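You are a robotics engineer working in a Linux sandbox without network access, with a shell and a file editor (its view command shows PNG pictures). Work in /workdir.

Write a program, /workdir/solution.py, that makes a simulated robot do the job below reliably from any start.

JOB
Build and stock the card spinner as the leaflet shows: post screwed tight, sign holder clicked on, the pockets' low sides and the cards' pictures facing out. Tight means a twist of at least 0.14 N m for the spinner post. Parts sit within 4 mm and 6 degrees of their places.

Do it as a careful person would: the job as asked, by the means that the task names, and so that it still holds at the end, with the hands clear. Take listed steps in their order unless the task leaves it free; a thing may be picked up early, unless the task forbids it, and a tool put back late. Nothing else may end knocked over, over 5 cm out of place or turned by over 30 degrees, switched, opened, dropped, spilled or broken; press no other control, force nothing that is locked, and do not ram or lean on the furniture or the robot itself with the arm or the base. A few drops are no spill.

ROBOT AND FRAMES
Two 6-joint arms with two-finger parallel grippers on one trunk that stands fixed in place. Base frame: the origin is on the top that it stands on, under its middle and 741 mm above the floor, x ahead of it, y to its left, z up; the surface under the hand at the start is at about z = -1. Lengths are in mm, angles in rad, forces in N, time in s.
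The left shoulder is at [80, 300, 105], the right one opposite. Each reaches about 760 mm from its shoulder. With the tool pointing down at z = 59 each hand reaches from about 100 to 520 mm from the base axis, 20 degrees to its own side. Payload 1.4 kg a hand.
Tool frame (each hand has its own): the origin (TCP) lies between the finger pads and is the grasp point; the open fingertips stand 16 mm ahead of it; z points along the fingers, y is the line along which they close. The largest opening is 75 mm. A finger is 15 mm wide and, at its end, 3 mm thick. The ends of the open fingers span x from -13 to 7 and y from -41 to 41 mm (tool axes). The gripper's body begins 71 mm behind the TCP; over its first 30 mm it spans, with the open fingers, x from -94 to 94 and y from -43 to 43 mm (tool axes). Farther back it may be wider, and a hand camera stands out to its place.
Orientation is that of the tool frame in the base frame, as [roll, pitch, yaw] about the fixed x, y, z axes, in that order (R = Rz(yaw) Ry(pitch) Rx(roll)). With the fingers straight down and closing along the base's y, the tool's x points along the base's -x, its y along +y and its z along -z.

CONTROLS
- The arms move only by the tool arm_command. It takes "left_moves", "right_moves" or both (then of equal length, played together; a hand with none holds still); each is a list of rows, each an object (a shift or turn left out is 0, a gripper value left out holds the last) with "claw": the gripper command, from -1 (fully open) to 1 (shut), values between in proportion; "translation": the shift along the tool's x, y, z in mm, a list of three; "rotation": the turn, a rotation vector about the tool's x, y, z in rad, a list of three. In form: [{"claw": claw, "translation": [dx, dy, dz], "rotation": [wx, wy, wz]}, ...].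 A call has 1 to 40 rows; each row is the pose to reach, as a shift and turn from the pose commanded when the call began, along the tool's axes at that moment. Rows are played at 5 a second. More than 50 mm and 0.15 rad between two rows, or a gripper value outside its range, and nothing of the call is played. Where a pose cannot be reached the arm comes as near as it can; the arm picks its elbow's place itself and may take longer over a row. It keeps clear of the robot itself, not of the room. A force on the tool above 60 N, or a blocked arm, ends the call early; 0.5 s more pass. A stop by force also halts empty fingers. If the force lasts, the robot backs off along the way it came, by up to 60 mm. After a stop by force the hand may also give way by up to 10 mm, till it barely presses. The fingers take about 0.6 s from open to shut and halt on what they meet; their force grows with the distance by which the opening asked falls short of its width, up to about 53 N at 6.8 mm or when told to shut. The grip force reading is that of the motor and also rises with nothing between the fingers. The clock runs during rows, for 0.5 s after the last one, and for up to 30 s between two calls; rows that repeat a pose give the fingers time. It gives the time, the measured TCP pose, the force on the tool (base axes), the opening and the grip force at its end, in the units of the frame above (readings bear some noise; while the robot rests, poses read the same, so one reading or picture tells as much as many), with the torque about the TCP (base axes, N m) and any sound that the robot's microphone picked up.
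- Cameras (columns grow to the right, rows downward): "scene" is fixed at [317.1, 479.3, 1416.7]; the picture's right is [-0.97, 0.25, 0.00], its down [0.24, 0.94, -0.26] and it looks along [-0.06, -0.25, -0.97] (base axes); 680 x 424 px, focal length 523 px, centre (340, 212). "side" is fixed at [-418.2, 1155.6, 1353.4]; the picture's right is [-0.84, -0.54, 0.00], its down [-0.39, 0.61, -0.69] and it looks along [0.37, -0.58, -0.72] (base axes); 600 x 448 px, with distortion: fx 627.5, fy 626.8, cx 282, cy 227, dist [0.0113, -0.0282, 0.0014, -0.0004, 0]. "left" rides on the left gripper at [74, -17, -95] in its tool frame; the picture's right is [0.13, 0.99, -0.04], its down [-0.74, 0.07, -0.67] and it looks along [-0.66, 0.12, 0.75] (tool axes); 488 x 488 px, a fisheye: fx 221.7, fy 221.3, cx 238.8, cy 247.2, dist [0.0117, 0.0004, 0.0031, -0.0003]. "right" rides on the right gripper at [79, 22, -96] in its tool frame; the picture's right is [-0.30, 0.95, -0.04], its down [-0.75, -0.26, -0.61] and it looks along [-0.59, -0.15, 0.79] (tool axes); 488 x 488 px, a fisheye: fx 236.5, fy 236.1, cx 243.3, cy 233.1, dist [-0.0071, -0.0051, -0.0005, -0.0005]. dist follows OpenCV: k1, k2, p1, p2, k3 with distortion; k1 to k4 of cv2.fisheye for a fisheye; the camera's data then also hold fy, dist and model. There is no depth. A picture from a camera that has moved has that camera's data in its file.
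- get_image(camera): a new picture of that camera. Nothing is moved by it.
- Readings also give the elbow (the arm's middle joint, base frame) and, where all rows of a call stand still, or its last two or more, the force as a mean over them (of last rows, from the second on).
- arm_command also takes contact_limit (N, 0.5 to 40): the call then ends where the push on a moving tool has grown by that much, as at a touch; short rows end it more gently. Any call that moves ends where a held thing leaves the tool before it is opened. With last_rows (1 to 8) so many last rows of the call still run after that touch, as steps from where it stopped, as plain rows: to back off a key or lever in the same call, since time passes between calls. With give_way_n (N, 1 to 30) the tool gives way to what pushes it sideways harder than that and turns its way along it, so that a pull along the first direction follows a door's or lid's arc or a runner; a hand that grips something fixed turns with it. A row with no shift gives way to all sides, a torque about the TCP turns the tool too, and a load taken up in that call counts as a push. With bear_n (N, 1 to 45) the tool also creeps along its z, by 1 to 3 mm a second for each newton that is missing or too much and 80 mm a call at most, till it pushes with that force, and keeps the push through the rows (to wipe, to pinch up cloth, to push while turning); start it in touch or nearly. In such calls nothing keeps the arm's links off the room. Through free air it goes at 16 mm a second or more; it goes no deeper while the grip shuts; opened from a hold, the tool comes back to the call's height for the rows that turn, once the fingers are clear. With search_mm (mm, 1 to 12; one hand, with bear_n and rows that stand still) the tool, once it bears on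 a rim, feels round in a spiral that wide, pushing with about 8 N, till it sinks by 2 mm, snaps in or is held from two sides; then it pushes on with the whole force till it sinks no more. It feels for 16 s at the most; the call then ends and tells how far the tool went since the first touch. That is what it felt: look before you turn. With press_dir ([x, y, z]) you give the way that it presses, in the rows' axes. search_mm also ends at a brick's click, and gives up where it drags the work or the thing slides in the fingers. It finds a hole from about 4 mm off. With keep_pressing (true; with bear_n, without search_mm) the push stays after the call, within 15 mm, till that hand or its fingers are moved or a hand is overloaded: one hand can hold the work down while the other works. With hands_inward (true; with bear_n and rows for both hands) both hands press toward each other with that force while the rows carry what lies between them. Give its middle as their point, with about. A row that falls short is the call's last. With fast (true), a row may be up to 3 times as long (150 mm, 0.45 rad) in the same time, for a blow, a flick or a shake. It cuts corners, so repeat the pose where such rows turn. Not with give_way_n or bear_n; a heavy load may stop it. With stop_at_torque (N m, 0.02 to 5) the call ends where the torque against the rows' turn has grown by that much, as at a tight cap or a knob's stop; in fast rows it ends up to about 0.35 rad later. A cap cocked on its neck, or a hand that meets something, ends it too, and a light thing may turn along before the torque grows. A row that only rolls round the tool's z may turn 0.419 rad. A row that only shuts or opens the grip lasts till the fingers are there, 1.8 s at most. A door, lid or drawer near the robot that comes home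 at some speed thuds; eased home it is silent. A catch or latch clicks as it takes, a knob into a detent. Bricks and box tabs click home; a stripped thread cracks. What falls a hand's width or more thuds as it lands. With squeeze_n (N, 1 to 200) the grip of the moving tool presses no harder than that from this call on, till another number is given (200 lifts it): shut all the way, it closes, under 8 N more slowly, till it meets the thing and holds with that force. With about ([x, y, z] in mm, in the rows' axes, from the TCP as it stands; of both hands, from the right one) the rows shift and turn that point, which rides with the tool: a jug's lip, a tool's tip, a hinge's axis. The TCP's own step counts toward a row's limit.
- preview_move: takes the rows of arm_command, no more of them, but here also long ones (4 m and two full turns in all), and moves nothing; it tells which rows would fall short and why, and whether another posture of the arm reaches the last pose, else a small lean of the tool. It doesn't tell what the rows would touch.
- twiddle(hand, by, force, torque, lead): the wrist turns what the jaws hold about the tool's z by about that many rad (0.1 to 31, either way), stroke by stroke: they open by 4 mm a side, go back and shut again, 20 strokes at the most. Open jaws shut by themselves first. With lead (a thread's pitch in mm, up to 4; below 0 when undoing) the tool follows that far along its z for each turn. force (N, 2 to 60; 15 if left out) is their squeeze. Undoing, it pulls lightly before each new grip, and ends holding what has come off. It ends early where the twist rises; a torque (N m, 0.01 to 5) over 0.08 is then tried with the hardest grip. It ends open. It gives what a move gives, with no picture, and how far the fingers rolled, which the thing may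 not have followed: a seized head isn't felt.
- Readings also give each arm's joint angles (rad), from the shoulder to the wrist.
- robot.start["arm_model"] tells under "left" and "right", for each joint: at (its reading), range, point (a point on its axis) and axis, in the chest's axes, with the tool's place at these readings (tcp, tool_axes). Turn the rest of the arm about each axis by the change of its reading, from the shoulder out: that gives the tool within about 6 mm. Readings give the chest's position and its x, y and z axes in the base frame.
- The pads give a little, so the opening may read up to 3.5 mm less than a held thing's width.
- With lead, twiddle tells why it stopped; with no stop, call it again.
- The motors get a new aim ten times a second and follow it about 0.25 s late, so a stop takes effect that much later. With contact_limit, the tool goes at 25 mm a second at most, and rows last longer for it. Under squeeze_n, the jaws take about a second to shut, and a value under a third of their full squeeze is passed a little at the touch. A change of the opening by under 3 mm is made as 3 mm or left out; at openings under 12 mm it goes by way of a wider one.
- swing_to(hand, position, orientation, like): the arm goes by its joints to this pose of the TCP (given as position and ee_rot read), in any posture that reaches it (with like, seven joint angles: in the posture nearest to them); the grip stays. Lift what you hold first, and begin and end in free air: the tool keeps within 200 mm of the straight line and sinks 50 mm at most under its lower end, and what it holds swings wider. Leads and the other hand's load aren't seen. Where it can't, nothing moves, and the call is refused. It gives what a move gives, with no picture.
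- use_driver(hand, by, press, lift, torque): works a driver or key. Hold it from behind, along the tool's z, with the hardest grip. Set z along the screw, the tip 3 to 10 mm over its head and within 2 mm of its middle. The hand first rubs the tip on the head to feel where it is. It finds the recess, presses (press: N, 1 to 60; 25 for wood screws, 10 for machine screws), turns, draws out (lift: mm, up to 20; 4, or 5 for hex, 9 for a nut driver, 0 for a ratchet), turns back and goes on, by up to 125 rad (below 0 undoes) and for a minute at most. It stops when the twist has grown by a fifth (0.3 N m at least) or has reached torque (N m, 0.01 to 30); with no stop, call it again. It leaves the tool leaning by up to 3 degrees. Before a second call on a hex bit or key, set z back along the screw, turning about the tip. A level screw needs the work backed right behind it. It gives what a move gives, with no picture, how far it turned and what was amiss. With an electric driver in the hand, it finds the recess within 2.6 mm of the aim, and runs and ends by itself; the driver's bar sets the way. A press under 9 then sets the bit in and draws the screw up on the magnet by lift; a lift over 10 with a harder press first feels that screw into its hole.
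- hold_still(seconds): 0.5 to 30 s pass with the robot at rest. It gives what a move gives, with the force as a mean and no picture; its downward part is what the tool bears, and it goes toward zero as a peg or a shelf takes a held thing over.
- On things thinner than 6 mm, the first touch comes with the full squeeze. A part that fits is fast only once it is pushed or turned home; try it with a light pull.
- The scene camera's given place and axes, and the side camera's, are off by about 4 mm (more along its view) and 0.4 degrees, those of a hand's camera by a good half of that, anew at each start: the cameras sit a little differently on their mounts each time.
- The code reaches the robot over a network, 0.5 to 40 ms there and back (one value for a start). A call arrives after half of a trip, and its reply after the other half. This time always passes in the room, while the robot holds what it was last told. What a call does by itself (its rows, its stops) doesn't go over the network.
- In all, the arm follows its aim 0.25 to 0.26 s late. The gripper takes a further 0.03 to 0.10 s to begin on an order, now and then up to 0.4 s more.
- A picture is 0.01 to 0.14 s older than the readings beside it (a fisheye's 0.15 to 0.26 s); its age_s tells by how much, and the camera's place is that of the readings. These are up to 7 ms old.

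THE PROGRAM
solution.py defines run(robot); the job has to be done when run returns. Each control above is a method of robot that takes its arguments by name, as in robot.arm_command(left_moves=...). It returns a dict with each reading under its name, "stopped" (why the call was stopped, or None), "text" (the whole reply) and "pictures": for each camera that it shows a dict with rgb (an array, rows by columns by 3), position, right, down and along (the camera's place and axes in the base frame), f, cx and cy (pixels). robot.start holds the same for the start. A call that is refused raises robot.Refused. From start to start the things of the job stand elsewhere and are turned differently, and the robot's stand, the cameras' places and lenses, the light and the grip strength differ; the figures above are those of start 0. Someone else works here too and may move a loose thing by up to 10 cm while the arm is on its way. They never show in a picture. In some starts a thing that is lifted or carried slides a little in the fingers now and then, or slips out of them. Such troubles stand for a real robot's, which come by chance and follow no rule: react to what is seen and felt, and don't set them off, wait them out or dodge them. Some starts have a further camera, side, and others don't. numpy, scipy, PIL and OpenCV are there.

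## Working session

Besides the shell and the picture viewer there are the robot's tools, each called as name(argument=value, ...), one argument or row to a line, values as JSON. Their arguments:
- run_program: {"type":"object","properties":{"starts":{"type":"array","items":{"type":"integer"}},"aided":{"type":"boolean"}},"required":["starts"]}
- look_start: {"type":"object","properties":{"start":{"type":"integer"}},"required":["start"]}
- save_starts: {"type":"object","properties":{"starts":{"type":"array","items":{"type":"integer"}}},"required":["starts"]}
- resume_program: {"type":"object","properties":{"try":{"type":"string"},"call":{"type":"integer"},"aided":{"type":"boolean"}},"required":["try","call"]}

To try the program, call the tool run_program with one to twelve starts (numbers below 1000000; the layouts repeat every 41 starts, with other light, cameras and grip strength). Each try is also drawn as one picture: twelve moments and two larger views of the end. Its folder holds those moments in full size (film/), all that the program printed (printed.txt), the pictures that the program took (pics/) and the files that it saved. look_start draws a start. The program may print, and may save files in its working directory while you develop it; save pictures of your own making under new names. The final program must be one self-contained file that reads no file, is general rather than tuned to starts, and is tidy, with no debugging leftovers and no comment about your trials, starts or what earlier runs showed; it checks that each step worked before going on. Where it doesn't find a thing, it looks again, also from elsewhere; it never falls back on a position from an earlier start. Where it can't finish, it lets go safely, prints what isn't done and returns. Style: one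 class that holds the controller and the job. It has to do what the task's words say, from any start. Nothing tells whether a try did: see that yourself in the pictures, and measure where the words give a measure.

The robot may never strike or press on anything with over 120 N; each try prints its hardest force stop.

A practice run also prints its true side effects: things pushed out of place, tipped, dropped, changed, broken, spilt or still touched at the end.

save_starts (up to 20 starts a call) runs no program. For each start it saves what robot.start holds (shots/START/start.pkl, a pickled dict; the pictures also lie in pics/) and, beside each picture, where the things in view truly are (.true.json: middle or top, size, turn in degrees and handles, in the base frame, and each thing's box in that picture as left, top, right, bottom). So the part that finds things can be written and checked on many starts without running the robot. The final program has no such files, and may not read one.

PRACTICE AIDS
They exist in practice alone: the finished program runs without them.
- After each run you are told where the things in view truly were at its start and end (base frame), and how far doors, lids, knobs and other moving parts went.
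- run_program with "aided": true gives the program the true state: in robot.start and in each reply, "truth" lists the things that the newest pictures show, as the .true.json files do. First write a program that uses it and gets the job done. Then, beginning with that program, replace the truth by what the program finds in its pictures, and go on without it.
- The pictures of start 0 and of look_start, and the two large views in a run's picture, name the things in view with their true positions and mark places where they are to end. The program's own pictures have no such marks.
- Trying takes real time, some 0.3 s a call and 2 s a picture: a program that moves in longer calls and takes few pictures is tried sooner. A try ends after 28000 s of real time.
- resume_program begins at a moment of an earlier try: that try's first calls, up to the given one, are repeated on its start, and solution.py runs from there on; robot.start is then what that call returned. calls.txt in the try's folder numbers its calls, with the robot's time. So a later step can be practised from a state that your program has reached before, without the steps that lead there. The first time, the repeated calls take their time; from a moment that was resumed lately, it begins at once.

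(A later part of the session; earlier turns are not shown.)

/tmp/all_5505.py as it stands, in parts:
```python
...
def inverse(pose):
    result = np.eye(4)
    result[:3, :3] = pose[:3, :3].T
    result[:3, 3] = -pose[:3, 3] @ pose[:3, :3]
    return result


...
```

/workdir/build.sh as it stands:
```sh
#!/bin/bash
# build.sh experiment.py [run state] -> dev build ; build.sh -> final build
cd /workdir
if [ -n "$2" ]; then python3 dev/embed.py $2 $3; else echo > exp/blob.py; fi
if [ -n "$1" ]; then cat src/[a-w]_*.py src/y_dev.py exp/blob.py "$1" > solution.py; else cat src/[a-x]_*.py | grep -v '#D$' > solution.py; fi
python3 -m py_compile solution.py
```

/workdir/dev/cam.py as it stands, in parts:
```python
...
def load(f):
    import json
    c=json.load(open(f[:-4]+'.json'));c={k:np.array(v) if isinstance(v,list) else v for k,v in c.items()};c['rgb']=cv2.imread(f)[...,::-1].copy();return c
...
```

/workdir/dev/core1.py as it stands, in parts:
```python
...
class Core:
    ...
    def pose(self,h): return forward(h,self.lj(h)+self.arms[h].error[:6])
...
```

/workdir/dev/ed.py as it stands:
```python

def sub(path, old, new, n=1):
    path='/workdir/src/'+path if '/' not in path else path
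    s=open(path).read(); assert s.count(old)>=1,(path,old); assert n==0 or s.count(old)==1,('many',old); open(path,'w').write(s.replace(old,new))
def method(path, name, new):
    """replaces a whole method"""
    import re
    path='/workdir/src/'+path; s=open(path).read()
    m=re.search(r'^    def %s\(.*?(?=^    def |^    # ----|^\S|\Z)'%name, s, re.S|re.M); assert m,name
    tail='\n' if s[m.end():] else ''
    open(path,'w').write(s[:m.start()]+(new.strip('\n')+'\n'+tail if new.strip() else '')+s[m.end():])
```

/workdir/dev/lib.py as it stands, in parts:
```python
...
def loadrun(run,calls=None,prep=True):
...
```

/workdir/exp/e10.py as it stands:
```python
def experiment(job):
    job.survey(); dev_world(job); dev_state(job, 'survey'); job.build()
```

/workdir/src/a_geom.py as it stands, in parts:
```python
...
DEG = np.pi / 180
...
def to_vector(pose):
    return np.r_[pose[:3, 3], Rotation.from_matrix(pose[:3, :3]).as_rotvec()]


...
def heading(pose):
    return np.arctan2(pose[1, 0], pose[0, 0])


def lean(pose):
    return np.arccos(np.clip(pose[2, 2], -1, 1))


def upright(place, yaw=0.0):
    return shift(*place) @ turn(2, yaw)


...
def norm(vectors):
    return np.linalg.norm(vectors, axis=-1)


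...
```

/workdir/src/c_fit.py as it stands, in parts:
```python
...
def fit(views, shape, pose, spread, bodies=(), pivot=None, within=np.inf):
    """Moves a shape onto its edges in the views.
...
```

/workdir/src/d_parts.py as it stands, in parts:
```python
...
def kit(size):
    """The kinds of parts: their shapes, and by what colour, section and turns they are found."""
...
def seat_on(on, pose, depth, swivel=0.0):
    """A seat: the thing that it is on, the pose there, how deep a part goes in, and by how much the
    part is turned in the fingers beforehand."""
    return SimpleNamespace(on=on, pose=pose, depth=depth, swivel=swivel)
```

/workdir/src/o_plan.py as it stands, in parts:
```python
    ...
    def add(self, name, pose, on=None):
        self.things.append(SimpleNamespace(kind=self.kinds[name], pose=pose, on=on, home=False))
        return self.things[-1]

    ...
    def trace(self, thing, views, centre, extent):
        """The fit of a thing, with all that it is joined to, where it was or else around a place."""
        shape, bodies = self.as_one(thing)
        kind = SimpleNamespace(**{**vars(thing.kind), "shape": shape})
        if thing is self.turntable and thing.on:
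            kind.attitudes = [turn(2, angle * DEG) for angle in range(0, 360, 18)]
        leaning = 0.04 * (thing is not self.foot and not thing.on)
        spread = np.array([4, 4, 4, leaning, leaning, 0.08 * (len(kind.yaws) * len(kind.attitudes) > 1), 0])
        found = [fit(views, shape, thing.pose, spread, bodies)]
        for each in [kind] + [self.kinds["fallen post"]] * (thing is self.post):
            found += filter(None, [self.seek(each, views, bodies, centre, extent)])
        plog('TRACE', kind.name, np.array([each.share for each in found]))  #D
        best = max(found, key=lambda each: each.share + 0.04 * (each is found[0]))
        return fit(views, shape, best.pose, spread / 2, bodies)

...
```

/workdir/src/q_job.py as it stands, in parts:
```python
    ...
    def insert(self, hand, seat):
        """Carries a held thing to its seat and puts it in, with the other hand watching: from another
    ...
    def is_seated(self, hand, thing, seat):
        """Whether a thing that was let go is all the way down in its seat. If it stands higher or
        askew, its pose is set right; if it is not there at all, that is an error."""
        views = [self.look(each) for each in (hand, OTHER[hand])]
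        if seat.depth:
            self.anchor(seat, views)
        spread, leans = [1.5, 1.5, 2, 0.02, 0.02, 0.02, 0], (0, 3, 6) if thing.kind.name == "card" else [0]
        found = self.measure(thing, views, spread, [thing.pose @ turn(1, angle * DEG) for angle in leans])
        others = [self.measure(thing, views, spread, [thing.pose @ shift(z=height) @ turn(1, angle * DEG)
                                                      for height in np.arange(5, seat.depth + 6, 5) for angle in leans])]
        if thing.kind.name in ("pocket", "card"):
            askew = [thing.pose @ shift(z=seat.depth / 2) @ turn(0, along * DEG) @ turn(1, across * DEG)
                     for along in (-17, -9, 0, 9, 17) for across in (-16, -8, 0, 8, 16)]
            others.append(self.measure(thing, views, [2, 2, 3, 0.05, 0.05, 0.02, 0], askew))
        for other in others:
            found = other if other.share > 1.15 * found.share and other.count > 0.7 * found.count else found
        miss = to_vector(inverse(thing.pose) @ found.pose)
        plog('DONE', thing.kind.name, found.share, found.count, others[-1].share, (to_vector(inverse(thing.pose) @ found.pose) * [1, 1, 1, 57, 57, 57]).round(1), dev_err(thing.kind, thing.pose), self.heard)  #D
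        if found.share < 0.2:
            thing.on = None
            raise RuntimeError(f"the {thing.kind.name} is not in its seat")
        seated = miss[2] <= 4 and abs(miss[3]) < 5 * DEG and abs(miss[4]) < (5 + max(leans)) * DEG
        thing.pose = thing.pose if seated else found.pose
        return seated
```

View /workdir/dev/v.png

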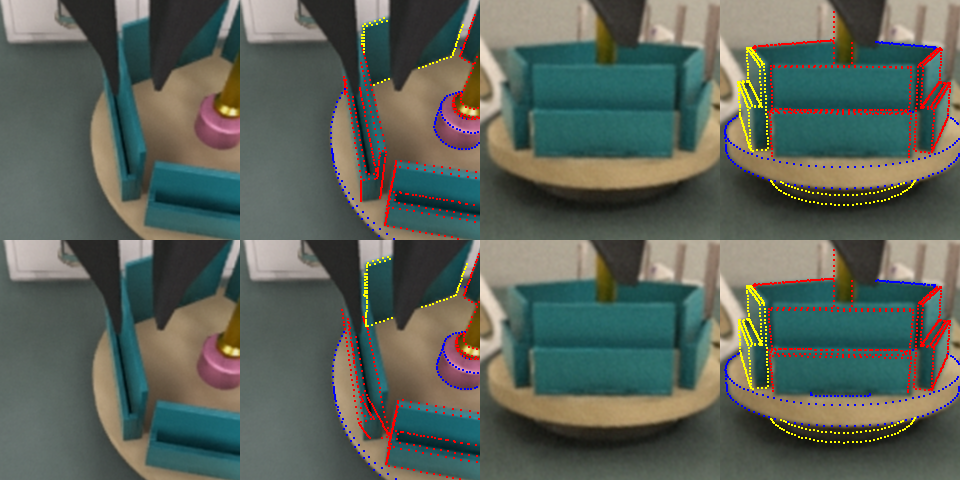

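```bash
cd /workdir; for f in $(grep -l -E "MISHAP the (pocket|card|sign|bearing|turntable|post) is not (home|in its)" runs/0[3-6]*/trace.txt); do r=$(basename $(dirname $f)); echo "== $r"; dev/tt $r "^fit|MISHAP|DONE|HOME" 150 | grep -B5 -E "MISHAP the (pocket|card|sign|bearing|turntable|post) is not (home|in its)" | head -12; done
```

```text
== 039_start191
fit 0 post 268 share 0.68 113 d 0.7 0.5 -0.2 0. -0. -0. err -2.1 -3.6 -2.3 tilt 83.9/83
HOME -4.8 -2.9 2. 4.19
fit 1 post 294 296 share 0.15 127 d -1.9 0.8 -2.4 -0.2 0.3 -0. err -22.6 -33.4 36.1 tilt 0.4/91
fit 2 post 294 296 share 0.17 125 d -2.1 0.5 -2. -0.2 0.9 -0. err -22.7 -33. 41.5 tilt 0.9/91
DONE post 0.15 127 0.17 -1.9 0.8 -2.4 -0.2 0.3 -0. err -23.2 -31.6 38.6 tilt 0.0/91 set
MISHAP the post is not in its seat call 296
== 041_start235
fit 152 sign 1110 share 0.38 99 d -0.9 -0.6 0. 0. -0. 0.4 err -3.6 -0.6 -0.4 yaw 0 tilt 0.0/0
HOME -1. 1.1 -3. 2.42
fit 153 sign 1127 1129 share 0.14 82 d 1.4 0.5 -0.1 -0.1 1.2 -0.2 err -33.2 -4.1 26.4 yaw 35 tilt 6.1/111
fit 154 sign 1127 1129 share 0.14 81 d 1.8 0.2 -0.4 0.1 1.4 -0.2 err -32.1 -4. 31.1 yaw 35 tilt 6.3/111
DONE sign 0.14 82 0.14 1.4 0.5 -0.1 -0.1 1.2 -0.2 err -34.3 -5.8 26.6 yaw 35 tilt 5.1/111 set
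MISHAP the sign is not in its seat call 1129
== 043_start245
fit 167 sign 1080 1082 share 0.2 0.23 0.24 0.27 0.26 0.2 0.23 0.25 0.26 0.28 0.23 0.22 0.26 0.25 0.28 0.22 0.25 0.25 0.21 0.21 0.19 0.19 0.23 0.23 0.2
HOME -0.8 -0.6 1.6 4.92
fit 168 sign 1098 1100 share 0.17 171 d -1.2 0.5 1. -0.3 -0.4 0. err -37.3 2.8 165.3 yaw 66 tilt 0.5/93
fit 169 sign 1098 1100 share 0.16 0.16 0.13 0.08 173 d -0.1 -1.1 -6.2 0.1 0.2 -1.1 err -38.7 1. 168.1 yaw 65 tilt 0.2/93
DONE sign 0.17 171 0.16 -1.2 0.5 1. -0.3 -0.4 0. err -37.6 1.3 164.3 yaw 66 tilt 0.0/93 set
MISHAP the sign is not in its seat call 1100
== 059_start437
HOME -1.1 -0.8 -2.7 2.43
fit 141 card 894 896 share 0.45 0.5 0.49 136 d -0.3 0.3 0.4 -0.1 1.1 -0.6 err -2.2 -2.8 -2.2 yaw -1 tilt 1.1/1
fit 142 card 894 896 share 0.38 0.58 164 d 1.8 0.3 -4.2 -0.1 1.1 -0.5 err -2.7 -3. 23.2 yaw -0 tilt 1.2/1
fit 143 card 894 896 share 0.25 0.47 153 d -1.6 1.3 3.5 -6.4 -2.5 -0.8 err -2.1 -0.9 14. yaw 0 tilt 3.5/1
DONE card 0.58 164 0.47 1.6 0.3 25.8 -0.1 4.1 -0.5 err 1.2 -1.7 -2.6 yaw 0 tilt 3.0/1 set
MISHAP the card is not home yet call 896
== 059_start450
fit 230 sign 1518 1520 share 0.34 0.42 159 d -1.2 0.5 1.5 0.1 -2.5 0. err -6.9 -0.7 2.2 yaw 0 tilt 10.0/9
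HOME -0.9 4.1 -0.2 2.42
fit 231 sign 1541 1543 share 0.16 177 d 3. -0.2 2. -0.3 0.9 0.5 err -41.6 -30.4 136.6 yaw 1 tilt 1.0/33
fit 232 sign 1541 1543 share 0.19 0.18 0.15 0.16 180 d 1.2 -0.8 -0.2 -0.2 0.2 -0.9 err -43.2 -28.8 139.3 yaw -1 tilt 0.3/33
DONE sign 0.19 180 0.19 1.2 -0.8 4.8 -0.2 0.2 -0.9 err -43.3 -27.4 134.6 yaw 0 tilt 0.0/33 set
MISHAP the sign is not in its seat call 1543
== 061_start466
HOME -0.5 -0.4 -0.3 2.21
fit 97 pocket 791 793 share 0.45 328 d -0.3 -0. -0.1 -0.1 0.2 0.1 err -3. -1.5 -0.8 yaw -1 tilt 0.3/0
fit 98 pocket 791 793 share 0.47 0.32 0.32 378 d -1.2 0. -5.1 0. 0.9 -0.4 err -3.1 -2. -0.8 yaw -1 tilt 1.0/0
fit 99 pocket 791 793 share 0.28 0.53 327 d -3.4 -0.2 -6.3 -0.5 -0.5 0.3 err -2.7 -0.1 -1.7 yaw -1 tilt 15.5/0
DONE pocket 0.53 327 0.53 -5. -0.2 -0.2 -0.5 15.4 0.4 err -2.9 -1.2 -0.7 yaw -1 tilt 0.0/0 set
MISHAP the pocket is not home yet call 793
```

```bash
cd /workdir/dev; grep -l -E "askew|is_seated" t*.py; ls -t t*.py | head -20 | tr '\n' ' '; cat $(grep -l -E "askew|is_seated" t*.py | tail -1)
```

```text
t92.py t91.py t90.py t93.py t89.py t88.py t87.py t86.py t85.py t84.py t83.py t82.py t81.py t80.py t72.py t71.py t70.py t68.py t67.py t66.py 
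```

```bash
cd /workdir; grep -E "^DONE (pocket|card)" runs/0[2-6]*/trace.txt | awk '{ if (match($0,/tilt [0-9.]+\/[0-9]+/)) { s=substr($0,RSTART,RLENGTH); sub(/.*\//,"",s); if (s+0>5) print } }' | sed 's/runs.//; s/.trace.txt//' | tr -s ' ' | cut -c1-170 | head
```

```text
028_start145:DONE pocket 0.3 249 [-0.5 -4.6 1.4 0.8 -0.7 0.2] err [41.4 28.5 50.4] yaw 2 tilt 0.0/90 
031_start165:DONE card 0.66 139 0.66 [-2.2 0.3 1.5 -0.4 -2.3 1.5] err [-6.5 -1.3 -2.7] yaw -2 tilt 3.0/6 set()
031_start168:DONE card 0.74 147 0.67 [-1.4 0.5 1. 0.1 -3. -0. ] err [-6.9 3.5 -3.7] yaw -0 tilt 3.0/6 set()
041_start232:DONE pocket 0.37 390 0.38 [ 0.4 3.4 2. -1.4 -0.1 -0.7] err [-4. 0. -7.4] yaw -0 tilt 0.0/9 set()
050_start342:DONE card 0.83 133 0.53 [-1.7 -0.3 0.1 0.2 -2.8 0.1] err [-7.6 -0.1 -1.7] yaw 0 tilt 3.0/6 set()
061_start474:DONE card 0.56 140 0.44 [-0.8 -0.2 0.1 -0.3 -2.6 -1.6] err [-8.2 3.7 -2.9] yaw 0 tilt 3.0/6 set()
```

```bash
cd /workdir/dev; ./tt 041_start232 "^fit|DONE" 150 | grep -B2 "tilt 0.0/9 set"; cat > t94.py <<'E'
from lib import *
import lib
for run,i,tag in (('041_start232',int(sys.argv[1]),'survey'),('061_start466',97,'survey'),('059_start437',141,'survey')):
    X=pickle.load(open(f'/workdir/runs/{run}/log.pkl','rb'))['extra'];x=X[i]
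    d=loadrun(run,calls=(min(x['calls']),max(x['calls'])));job=d['job'];job.size=x['size'];job.kinds=kit(job.size)
    for n,p in x['others']: job.add(n,p)
    by={t.kind.name:t for t in job.things};job.foot=by['foot'];job.turntable=by['turntable'];job.turntable.on=job.foot
    for t in job.things:
        if t is not job.foot and t is not job.turntable and norm((t.pose-job.foot.pose)[:2,3])<100: t.on=job.turntable
    th=job.add(x['name'],x['start']);host=min([t for t in job.things if t.kind.name==th.kind.host],key=lambda t:norm((t.pose-th.pose)[:3,3]));th.on=host
    V=iter(sorted(d['views'],key=lambda v:v.call));job.look=lambda h:next(V)
    lib.dev_fit=lambda s,t,v,sp,f,p:print('   ',np.sort([e.share for e in f])[::-1][:3],(to_vector(inverse(th.pose)@max(f,key=lambda e:e.share).pose)*[1,1,1,57,57,57]).round(1))
    lib.plog=lambda *a:0
    print(run,job.is_seated('left',th,seat_on(host,inverse(host.pose)@th.pose,th.kind.depth)))
E
python3 t94.py $(./tt 041_start232 "^fit|DONE" 150 | grep -B2 "tilt 0.0/9 set" | head -1 | cut -d' ' -f2)
```

```text
grep: runs/041_start232*/trace.txt: No such file or directory
grep: runs/041_start232*/trace.txt: No such file or directory
Traceback (most recent call last):
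  File "/workdir/dev/t94.py", line 3, in <module>
    for run,i,tag in (('041_start232',int(sys.argv[1]),'survey'),('061_start466',97,'survey'),('059_start437',141,'survey')):
                                          ~~~~~~~~^^^
IndexError: list index out of range
```

```bash
cd /workdir; dev/tt 041_start232 "^fit|DONE" 150 | grep -B2 "tilt 0.0/9 set"; i=$(dev/tt 041_start232 "^fit|DONE" 150 | grep -B2 "tilt 0.0/9 set" | head -1 | cut -d' ' -f2); cd dev; python3 t94.py $i
```

```text
fit 68 pocket 541 543 share 0.37 390 d 0.4 3.4 2. -1.4 -0.1 -0.7 err -1.7 -3.2 -5.4 yaw -1 tilt 1.4/9
fit 69 pocket 541 543 share 0.36 0.37 0.38 401 d 1.7 -2.9 0.3 -0.5 0.5 -0.6 err -7.2 0.8 7.9 yaw -1 tilt 0.7/9
DONE pocket 0.37 390 0.38 0.4 3.4 2. -1.4 -0.1 -0.7 err -4. 0. -7.4 yaw -0 tilt 0.0/9 set
    [0.36] [ 0.2  2.9  1.8 -1.4  0.1 -0.6]
    [0.39 0.36 0.36] [ 1.8 -3.1 15.6 -0.3  0.4 -0.6]
    [0.51 0.5  0.45] [ -0.3  -1.9   3.5 -16.    0.8  -0.9]
041_start232 False
    [0.45] [-0.4 -0.  -0.1 -0.1  0.3  0.1]
    [0.47 0.36 0.32] [-1.1  0.  -0.1  0.   0.9 -0.4]
    [0.52 0.51 0.47] [-5.1 -0.2 -0.1 -0.5 15.4  0.4]
061_start466 False
    [0.5  0.49 0.43] [-0.3  0.3  0.4 -0.1  4.1 -0.6]
    [0.58 0.57 0.57] [ 1.6  0.3 25.8 -0.1  4.1 -0.5]
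    [0.46 0.45 0.42] [-1.1  0.7 16.5  2.5  5.4  0.1]
059_start437 False
```

```bash
cd /workdir; python3 - <<'E'
import sys
sys.path.insert(0,'/workdir/dev')
from ed import *
sub('q_job.py','other.share > 1.15 * found.share','other.share > 1.27 * found.share')
sub('o_plan.py','''        found = [fit(views, shape, thing.pose, spread, bodies)]
''','''        poses = [thing.pose, upright(thing.pose[:3, 3], heading(thing.pose))]
        found = [fit(views, shape, pose, spread, bodies) for pose in poses[:1 + (lean(thing.pose) > DEG)]]
''')
E
grep -E "^MISHAP" runs/0[3-6]*/trace.txt | grep -v "holder is not home" | sed 's/runs.//; s/.trace.txt:MISHAP//; s/_start/ /' | awk '{k=$1" "$2; if(k!=p) printf "\n%s (%d):", k, $2%41; p=k; $1="";$2=""; printf "%s;", $0}' | sed 's/ the / /g; s/is not between fingers/GONE/g; s/ call / @/g; s/  */ /g' | cut -c1-190
```

```text
031 165 (1): holder is no longer where it was @1105;
031 191 (27): there is no way for post @226;
031 200 (36): bearing GONE @117; there is no way for pocket @675; there is no way for pocket @684; there is no way for pocket @693; there is no way for pocket @761; there is no way for pocke
039 191 (27): post is not in its seat @296;
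041 210 (5): foot is no longer where it was @195;
041 232 (27): pocket GONE @678; pocket GONE @728; pocket GONE @775; pocket GONE @822; pocket GONE @871;
041 235 (30): sign is not in its seat @1129;
041 241 (36): there is no way to pocket @622; there is no way for pocket @669; there is no way to pocket @726; there is no way to pocket @744; there is no way to pocket @769;
041 245 (40): bearing GONE @171;
043 241 (36): pocket does not sit right @701;
043 245 (40): sign is not in its seat @1100;
043 248 (2): bearing GONE @121;
047 245 (40): sign has turned in fingers @1088;
049 273 (27): card GONE @807;
050 331 (3): foot is no longer where it was @429;
050 341 (13): holder is no longer where it was @1044;
050 343 (15): foot is no longer where it was @573;
051 343 (15): foot has slid away @316;
052 351 (23): there is no way for card @889; card GONE @938; card GONE @971; there is no way to card @995; card GONE @1043;
053 361 (33): sign is no longer where it was @1129;
053 363 (35): foot is no longer where it was @190;
059 437 (27): card is not home yet @896;
059 438 (28): bearing GONE @130;
059 440 (30): turntable GONE @175;
059 450 (40): bearing GONE @117; sign does not go in @1330; sign is not in its seat @1543;
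061 454 (3): card GONE @903;
061 458 (7): sign GONE @1149;
061 466 (15): pocket is not home yet @793; pocket GONE @847;
```

```bash
cd /workdir; dev/seg 061_start454 893 904 | cut -c1-210; echo; dev/seg 049_start273 798 807 | cut -c1-210; echo;  dev/seg 059_start440 170 175 | cut -c1-210; dev/seg 059_start438 125 130 | cut -c1-210; ls runs/061_start454 runs/061_start454/film
```

```text
 896 l take_hold 7 383 -143.1 110.7 lag 0.1 3.9 1.8 F 4 -2 1 gap 16.7 0.1
 settle 0.2 1.1 -0.5 0.5 0.2 2.8 0.6 0.3 -0.6 bias -1.7 -3 1.3
 900 l move_fingers<take_hold 4 383.4 -143.7 103.9 lag 0.8 2.5 -2.5 F -1 1 -1 gap 2.8 23.5
 901 l lift 6 383.6 -144.4 127.7 lag 1.4 2.3 0.5 F -1 1 -2 gap 2.8 22.9
LIFT card 0.3 1 -1.9 -1.7 -3 1.3
 902 l follow<travel 25 367.2 -128.9 254.8 lag 62 -295 55.8 F -1 -1 0 gap 0 43.6 stopped in row 6 left hand: the held thing left t
 903 l aim_afresh<follow 0 367.5 -129.1 254 lag 0.4 0 -0.8 F 0 -1 0 gap 0 43.7
MISHAP the card is not between the fingers call 903
STATE mishap903 903
 904 l move_fingers<recover 4 367 -128.7 255.5 lag 0.1 0.5 0.6 F -1 1 -1 gap 13.9 0

 798 r follow<travel 19 166.3 -454 320 lag 2.2 0.3 1.3 F 0 0 -2 gap 16.6 0.1
STATE card5 798
MOVE card right 2.23 to pocket pitch 24 0 0 80 swivel 0 call 798
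 799 r follow<travel 23 318.2 -271.8 142.6 lag 0.6 -0.3 1.4 F -1 1 0 gap 16.6 0.1
fit 116 card 801 share 0.29 87 d 0.8 0.1 -0 0 2.6 1.2 err -13.3 -6.1 -2.9 yaw 1 tilt 5.9/3
 settle -0.7 -1 -0.1 bias 0 0 0
 803 r take_hold 7 313 -271.6 100.6 lag -0 0.2 2.4 F 0 0 0 gap 16.6 0.2
 settle 0.2 -0.5 -2.8 -0.9 0.2 -0.3 -0.5 0.2 1.4 bias -0.5 -0.4 -3 
 807 r move_fingers<take_hold 4 313.5 -272.4 92.4 lag 0.9 0.2 1.3 F 1 0 0 gap 0 45
MISHAP the card is not between the fingers call 807
STATE mishap807 807

 171 l move_fingers<take_hold 4 412.4 473.6 31.5 lag 0.7 -0.7 0.6 F 1 -1 0 gap 33.8 50.3
 172 l lift 7 407.2 471.1 44.5 lag -4.4 -3.9 -12.2 F 0 1 -6 gap 33.5 48.9
LIFT turntable 6.1 3.2 12 -0.8 1.4 -0.1
 173 l lift 5 412.7 473.7 60.1 lag -2.8 -2.7 -8.6 F -1 -1 -5 gap 33.5 48.5
LIFT turntable 0.3 0.5 -3.5 2.9 3.3 11.9
 174 l follow<travel 24 416.8 477 171.2 lag 67.9 307.4 58.5 F 0 0 0 gap 0 39.3 stopped in row 5 left hand: the held thing left the
 175 l aim_afresh<follow 0 416.8 477 171.3 lag 0 0 0.1 F 0 1 1 gap 0 39.1
MISHAP the turntable is not between the fingers call 175
STATE mishap175 175
 126 r move_fingers<take_hold 4 198.4 96.2 14.9 lag -0.3 0.3 1 F 0 0 -1 gap 34.8 36.5
 127 r lift 5 198.2 95 27.4 lag -0.4 -1.3 -4.4 F -1 -1 -2 gap 34.8 36.6
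LIFT bearing 0.7 1.2 7.6 0.6 0.1 -3.2
 128 r lift 2 198.8 96.6 35 lag -0.3 -0.3 -4.3 F 0 0 0 gap 34.8 37.3
LIFT bearing 0.2 -0.4 -0.1 1 0.8 4.4
 129 r follow<travel 13 228.5 84.1 80.9 lag -150.8 132.5 -18.5 F 0 0 0 gap 0 31.5 stopped in row 5 right hand: the held thing left
 130 r aim_afresh<follow 0 228.5 84.1 81 lag 0 -0 0.1 F 0 1 0 gap 0 31.4
MISHAP the bearing is not between the fingers call 130
STATE mishap130 130
runs/061_start454:
calls.txt
film
film.png
log.pkl
pics
printed.txt
solution.py
state_bearing1.pkl
state_card2s.pkl
state_card3.pkl
state_card3s.pkl
state_card4.pkl
state_card5.pkl
state_fail.pkl
state_mishap903.pkl
state_pocket1.pkl
state_pocket1s.pkl
state_pocket2.pkl
state_pocket2s.pkl
state_pocket3.pkl
state_pocket4.pkl
state_pocket5.pkl
state_post1.pkl
state_survey.pkl
state_turntable1.pkl
trace.txt

runs/061_start454/film:
00_0s.png
01_48s.png
02_100s.png
03_168s.png
04_272s.png
05_426s.png
06_582s.png
07_848s.png
08_995s.png
09_1224s.png
10_1430s.png
11_1706s.png
```

```bash
cd /workdir; python3 - <<'E'
import glob,collections,numpy as np
R=collections.defaultdict(list)
for f in sorted(glob.glob('runs/05[2-9]*/trace.txt')+glob.glob('runs/06*/trace.txt')):
    for l in open(f):
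        if l.startswith('REFIT'):
            w=l.split(); R[w[1]].append((float(w[-3]),int(w[-2]),float(w[-1]),f[5:8]+'/'+f[14:17]))
for k,v in R.items(): print(k,len(v),'median',np.median([e[0] for e in v]),sorted(v)[:6],'\n    far',sorted(v,key=lambda e:-e[2])[:4])
E
```

```text
bearing 42 median 0.585 [(0.41, 130, 1.0, '059/438'), (0.43, 119, 0.93, '052/352'), (0.45, 114, 1.61, '052/349'), (0.46, 131, 0.34, '059/438'), (0.48, 119, 1.95, '052/359'), (0.48, 120, 1.71, '059/450')] 
    far [(0.61, 135, 2.94, '061/451'), (0.62, 129, 2.81, '061/463'), (0.57, 134, 2.34, '059/437'), (0.58, 135, 2.24, '061/458')]
turntable 45 median 0.66 [(0.39, 413, 0.61, '053/363'), (0.4, 415, 0.55, '056/363'), (0.4, 415, 0.73, '057/363'), (0.47, 452, 0.85, '054/363'), (0.55, 434, 0.75, '059/438'), (0.57, 454, 0.27, '059/426')] 
    far [(0.74, 386, 3.11, '052/345'), (0.63, 423, 1.68, '061/451'), (0.63, 451, 1.48, '053/350'), (0.58, 380, 1.43, '061/458')]
post 39 median 0.7 [(0.55, 118, 0.71, '053/339'), (0.6, 117, 0.34, '059/450'), (0.6, 119, 1.33, '052/354'), (0.6, 121, 0.61, '061/490'), (0.62, 121, 0.25, '061/485'), (0.64, 117, 0.72, '059/426')] 
    far [(0.71, 116, 4.35, '052/357'), (0.73, 115, 1.98, '059/415'), (0.74, 115, 1.95, '053/365'), (0.6, 119, 1.33, '052/354')]
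pocket 197 median 0.57 [(0.36, 187, 0.86, '053/350'), (0.36, 200, 3.64, '059/415'), (0.37, 184, 0.79, '059/426'), (0.37, 211, 5.18, '061/466'), (0.39, 226, 0.56, '052/353'), (0.4, 218, 1.93, '052/345')] 
    far [(0.37, 211, 5.18, '061/466'), (0.54, 213, 4.52, '052/352'), (0.53, 167, 3.85, '052/349'), (0.42, 220, 3.79, '053/350')]
card 197 median 0.67 [(0.38, 134, 0.98, '052/351'), (0.42, 132, 4.88, '052/351'), (0.42, 148, 0.69, '052/351'), (0.48, 82, 1.95, '059/415'), (0.48, 125, 0.88, '052/352'), (0.49, 138, 2.0, '052/357')] 
    far [(0.65, 124, 8.81, '053/362'), (0.69, 111, 5.58, '053/361'), (0.42, 132, 4.88, '052/351'), (0.57, 140, 4.38, '052/357')]
holder 36 median 0.615 [(0.46, 57, 1.17, '053/361'), (0.48, 54, 0.38, '053/365'), (0.48, 55, 1.2, '061/488'), (0.5, 75, 1.02, '053/360'), (0.52, 72, 1.46, '052/352'), (0.52, 76, 0.27, '053/366')] 
    far [(0.56, 75, 3.87, '059/415'), (0.58, 73, 3.25, '059/437'), (0.66, 75, 2.63, '053/350'), (0.62, 72, 2.61, '061/463')]
sign 64 median 0.455 [(0.31, 97, 0.92, '059/426'), (0.31, 98, 5.01, '053/361'), (0.32, 100, 4.58, '059/438'), (0.33, 104, 2.84, '052/349'), (0.33, 105, 0.23, '053/360'), (0.33, 155, 3.37, '061/458')] 
    far [(0.31, 98, 5.01, '053/361'), (0.32, 100, 4.58, '059/438'), (0.36, 101, 4.27, '059/450'), (0.41, 102, 3.96, '053/366')]
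```

```bash
cd /workdir; ./build.sh exp/e10.py
```

```text
(no output)
```

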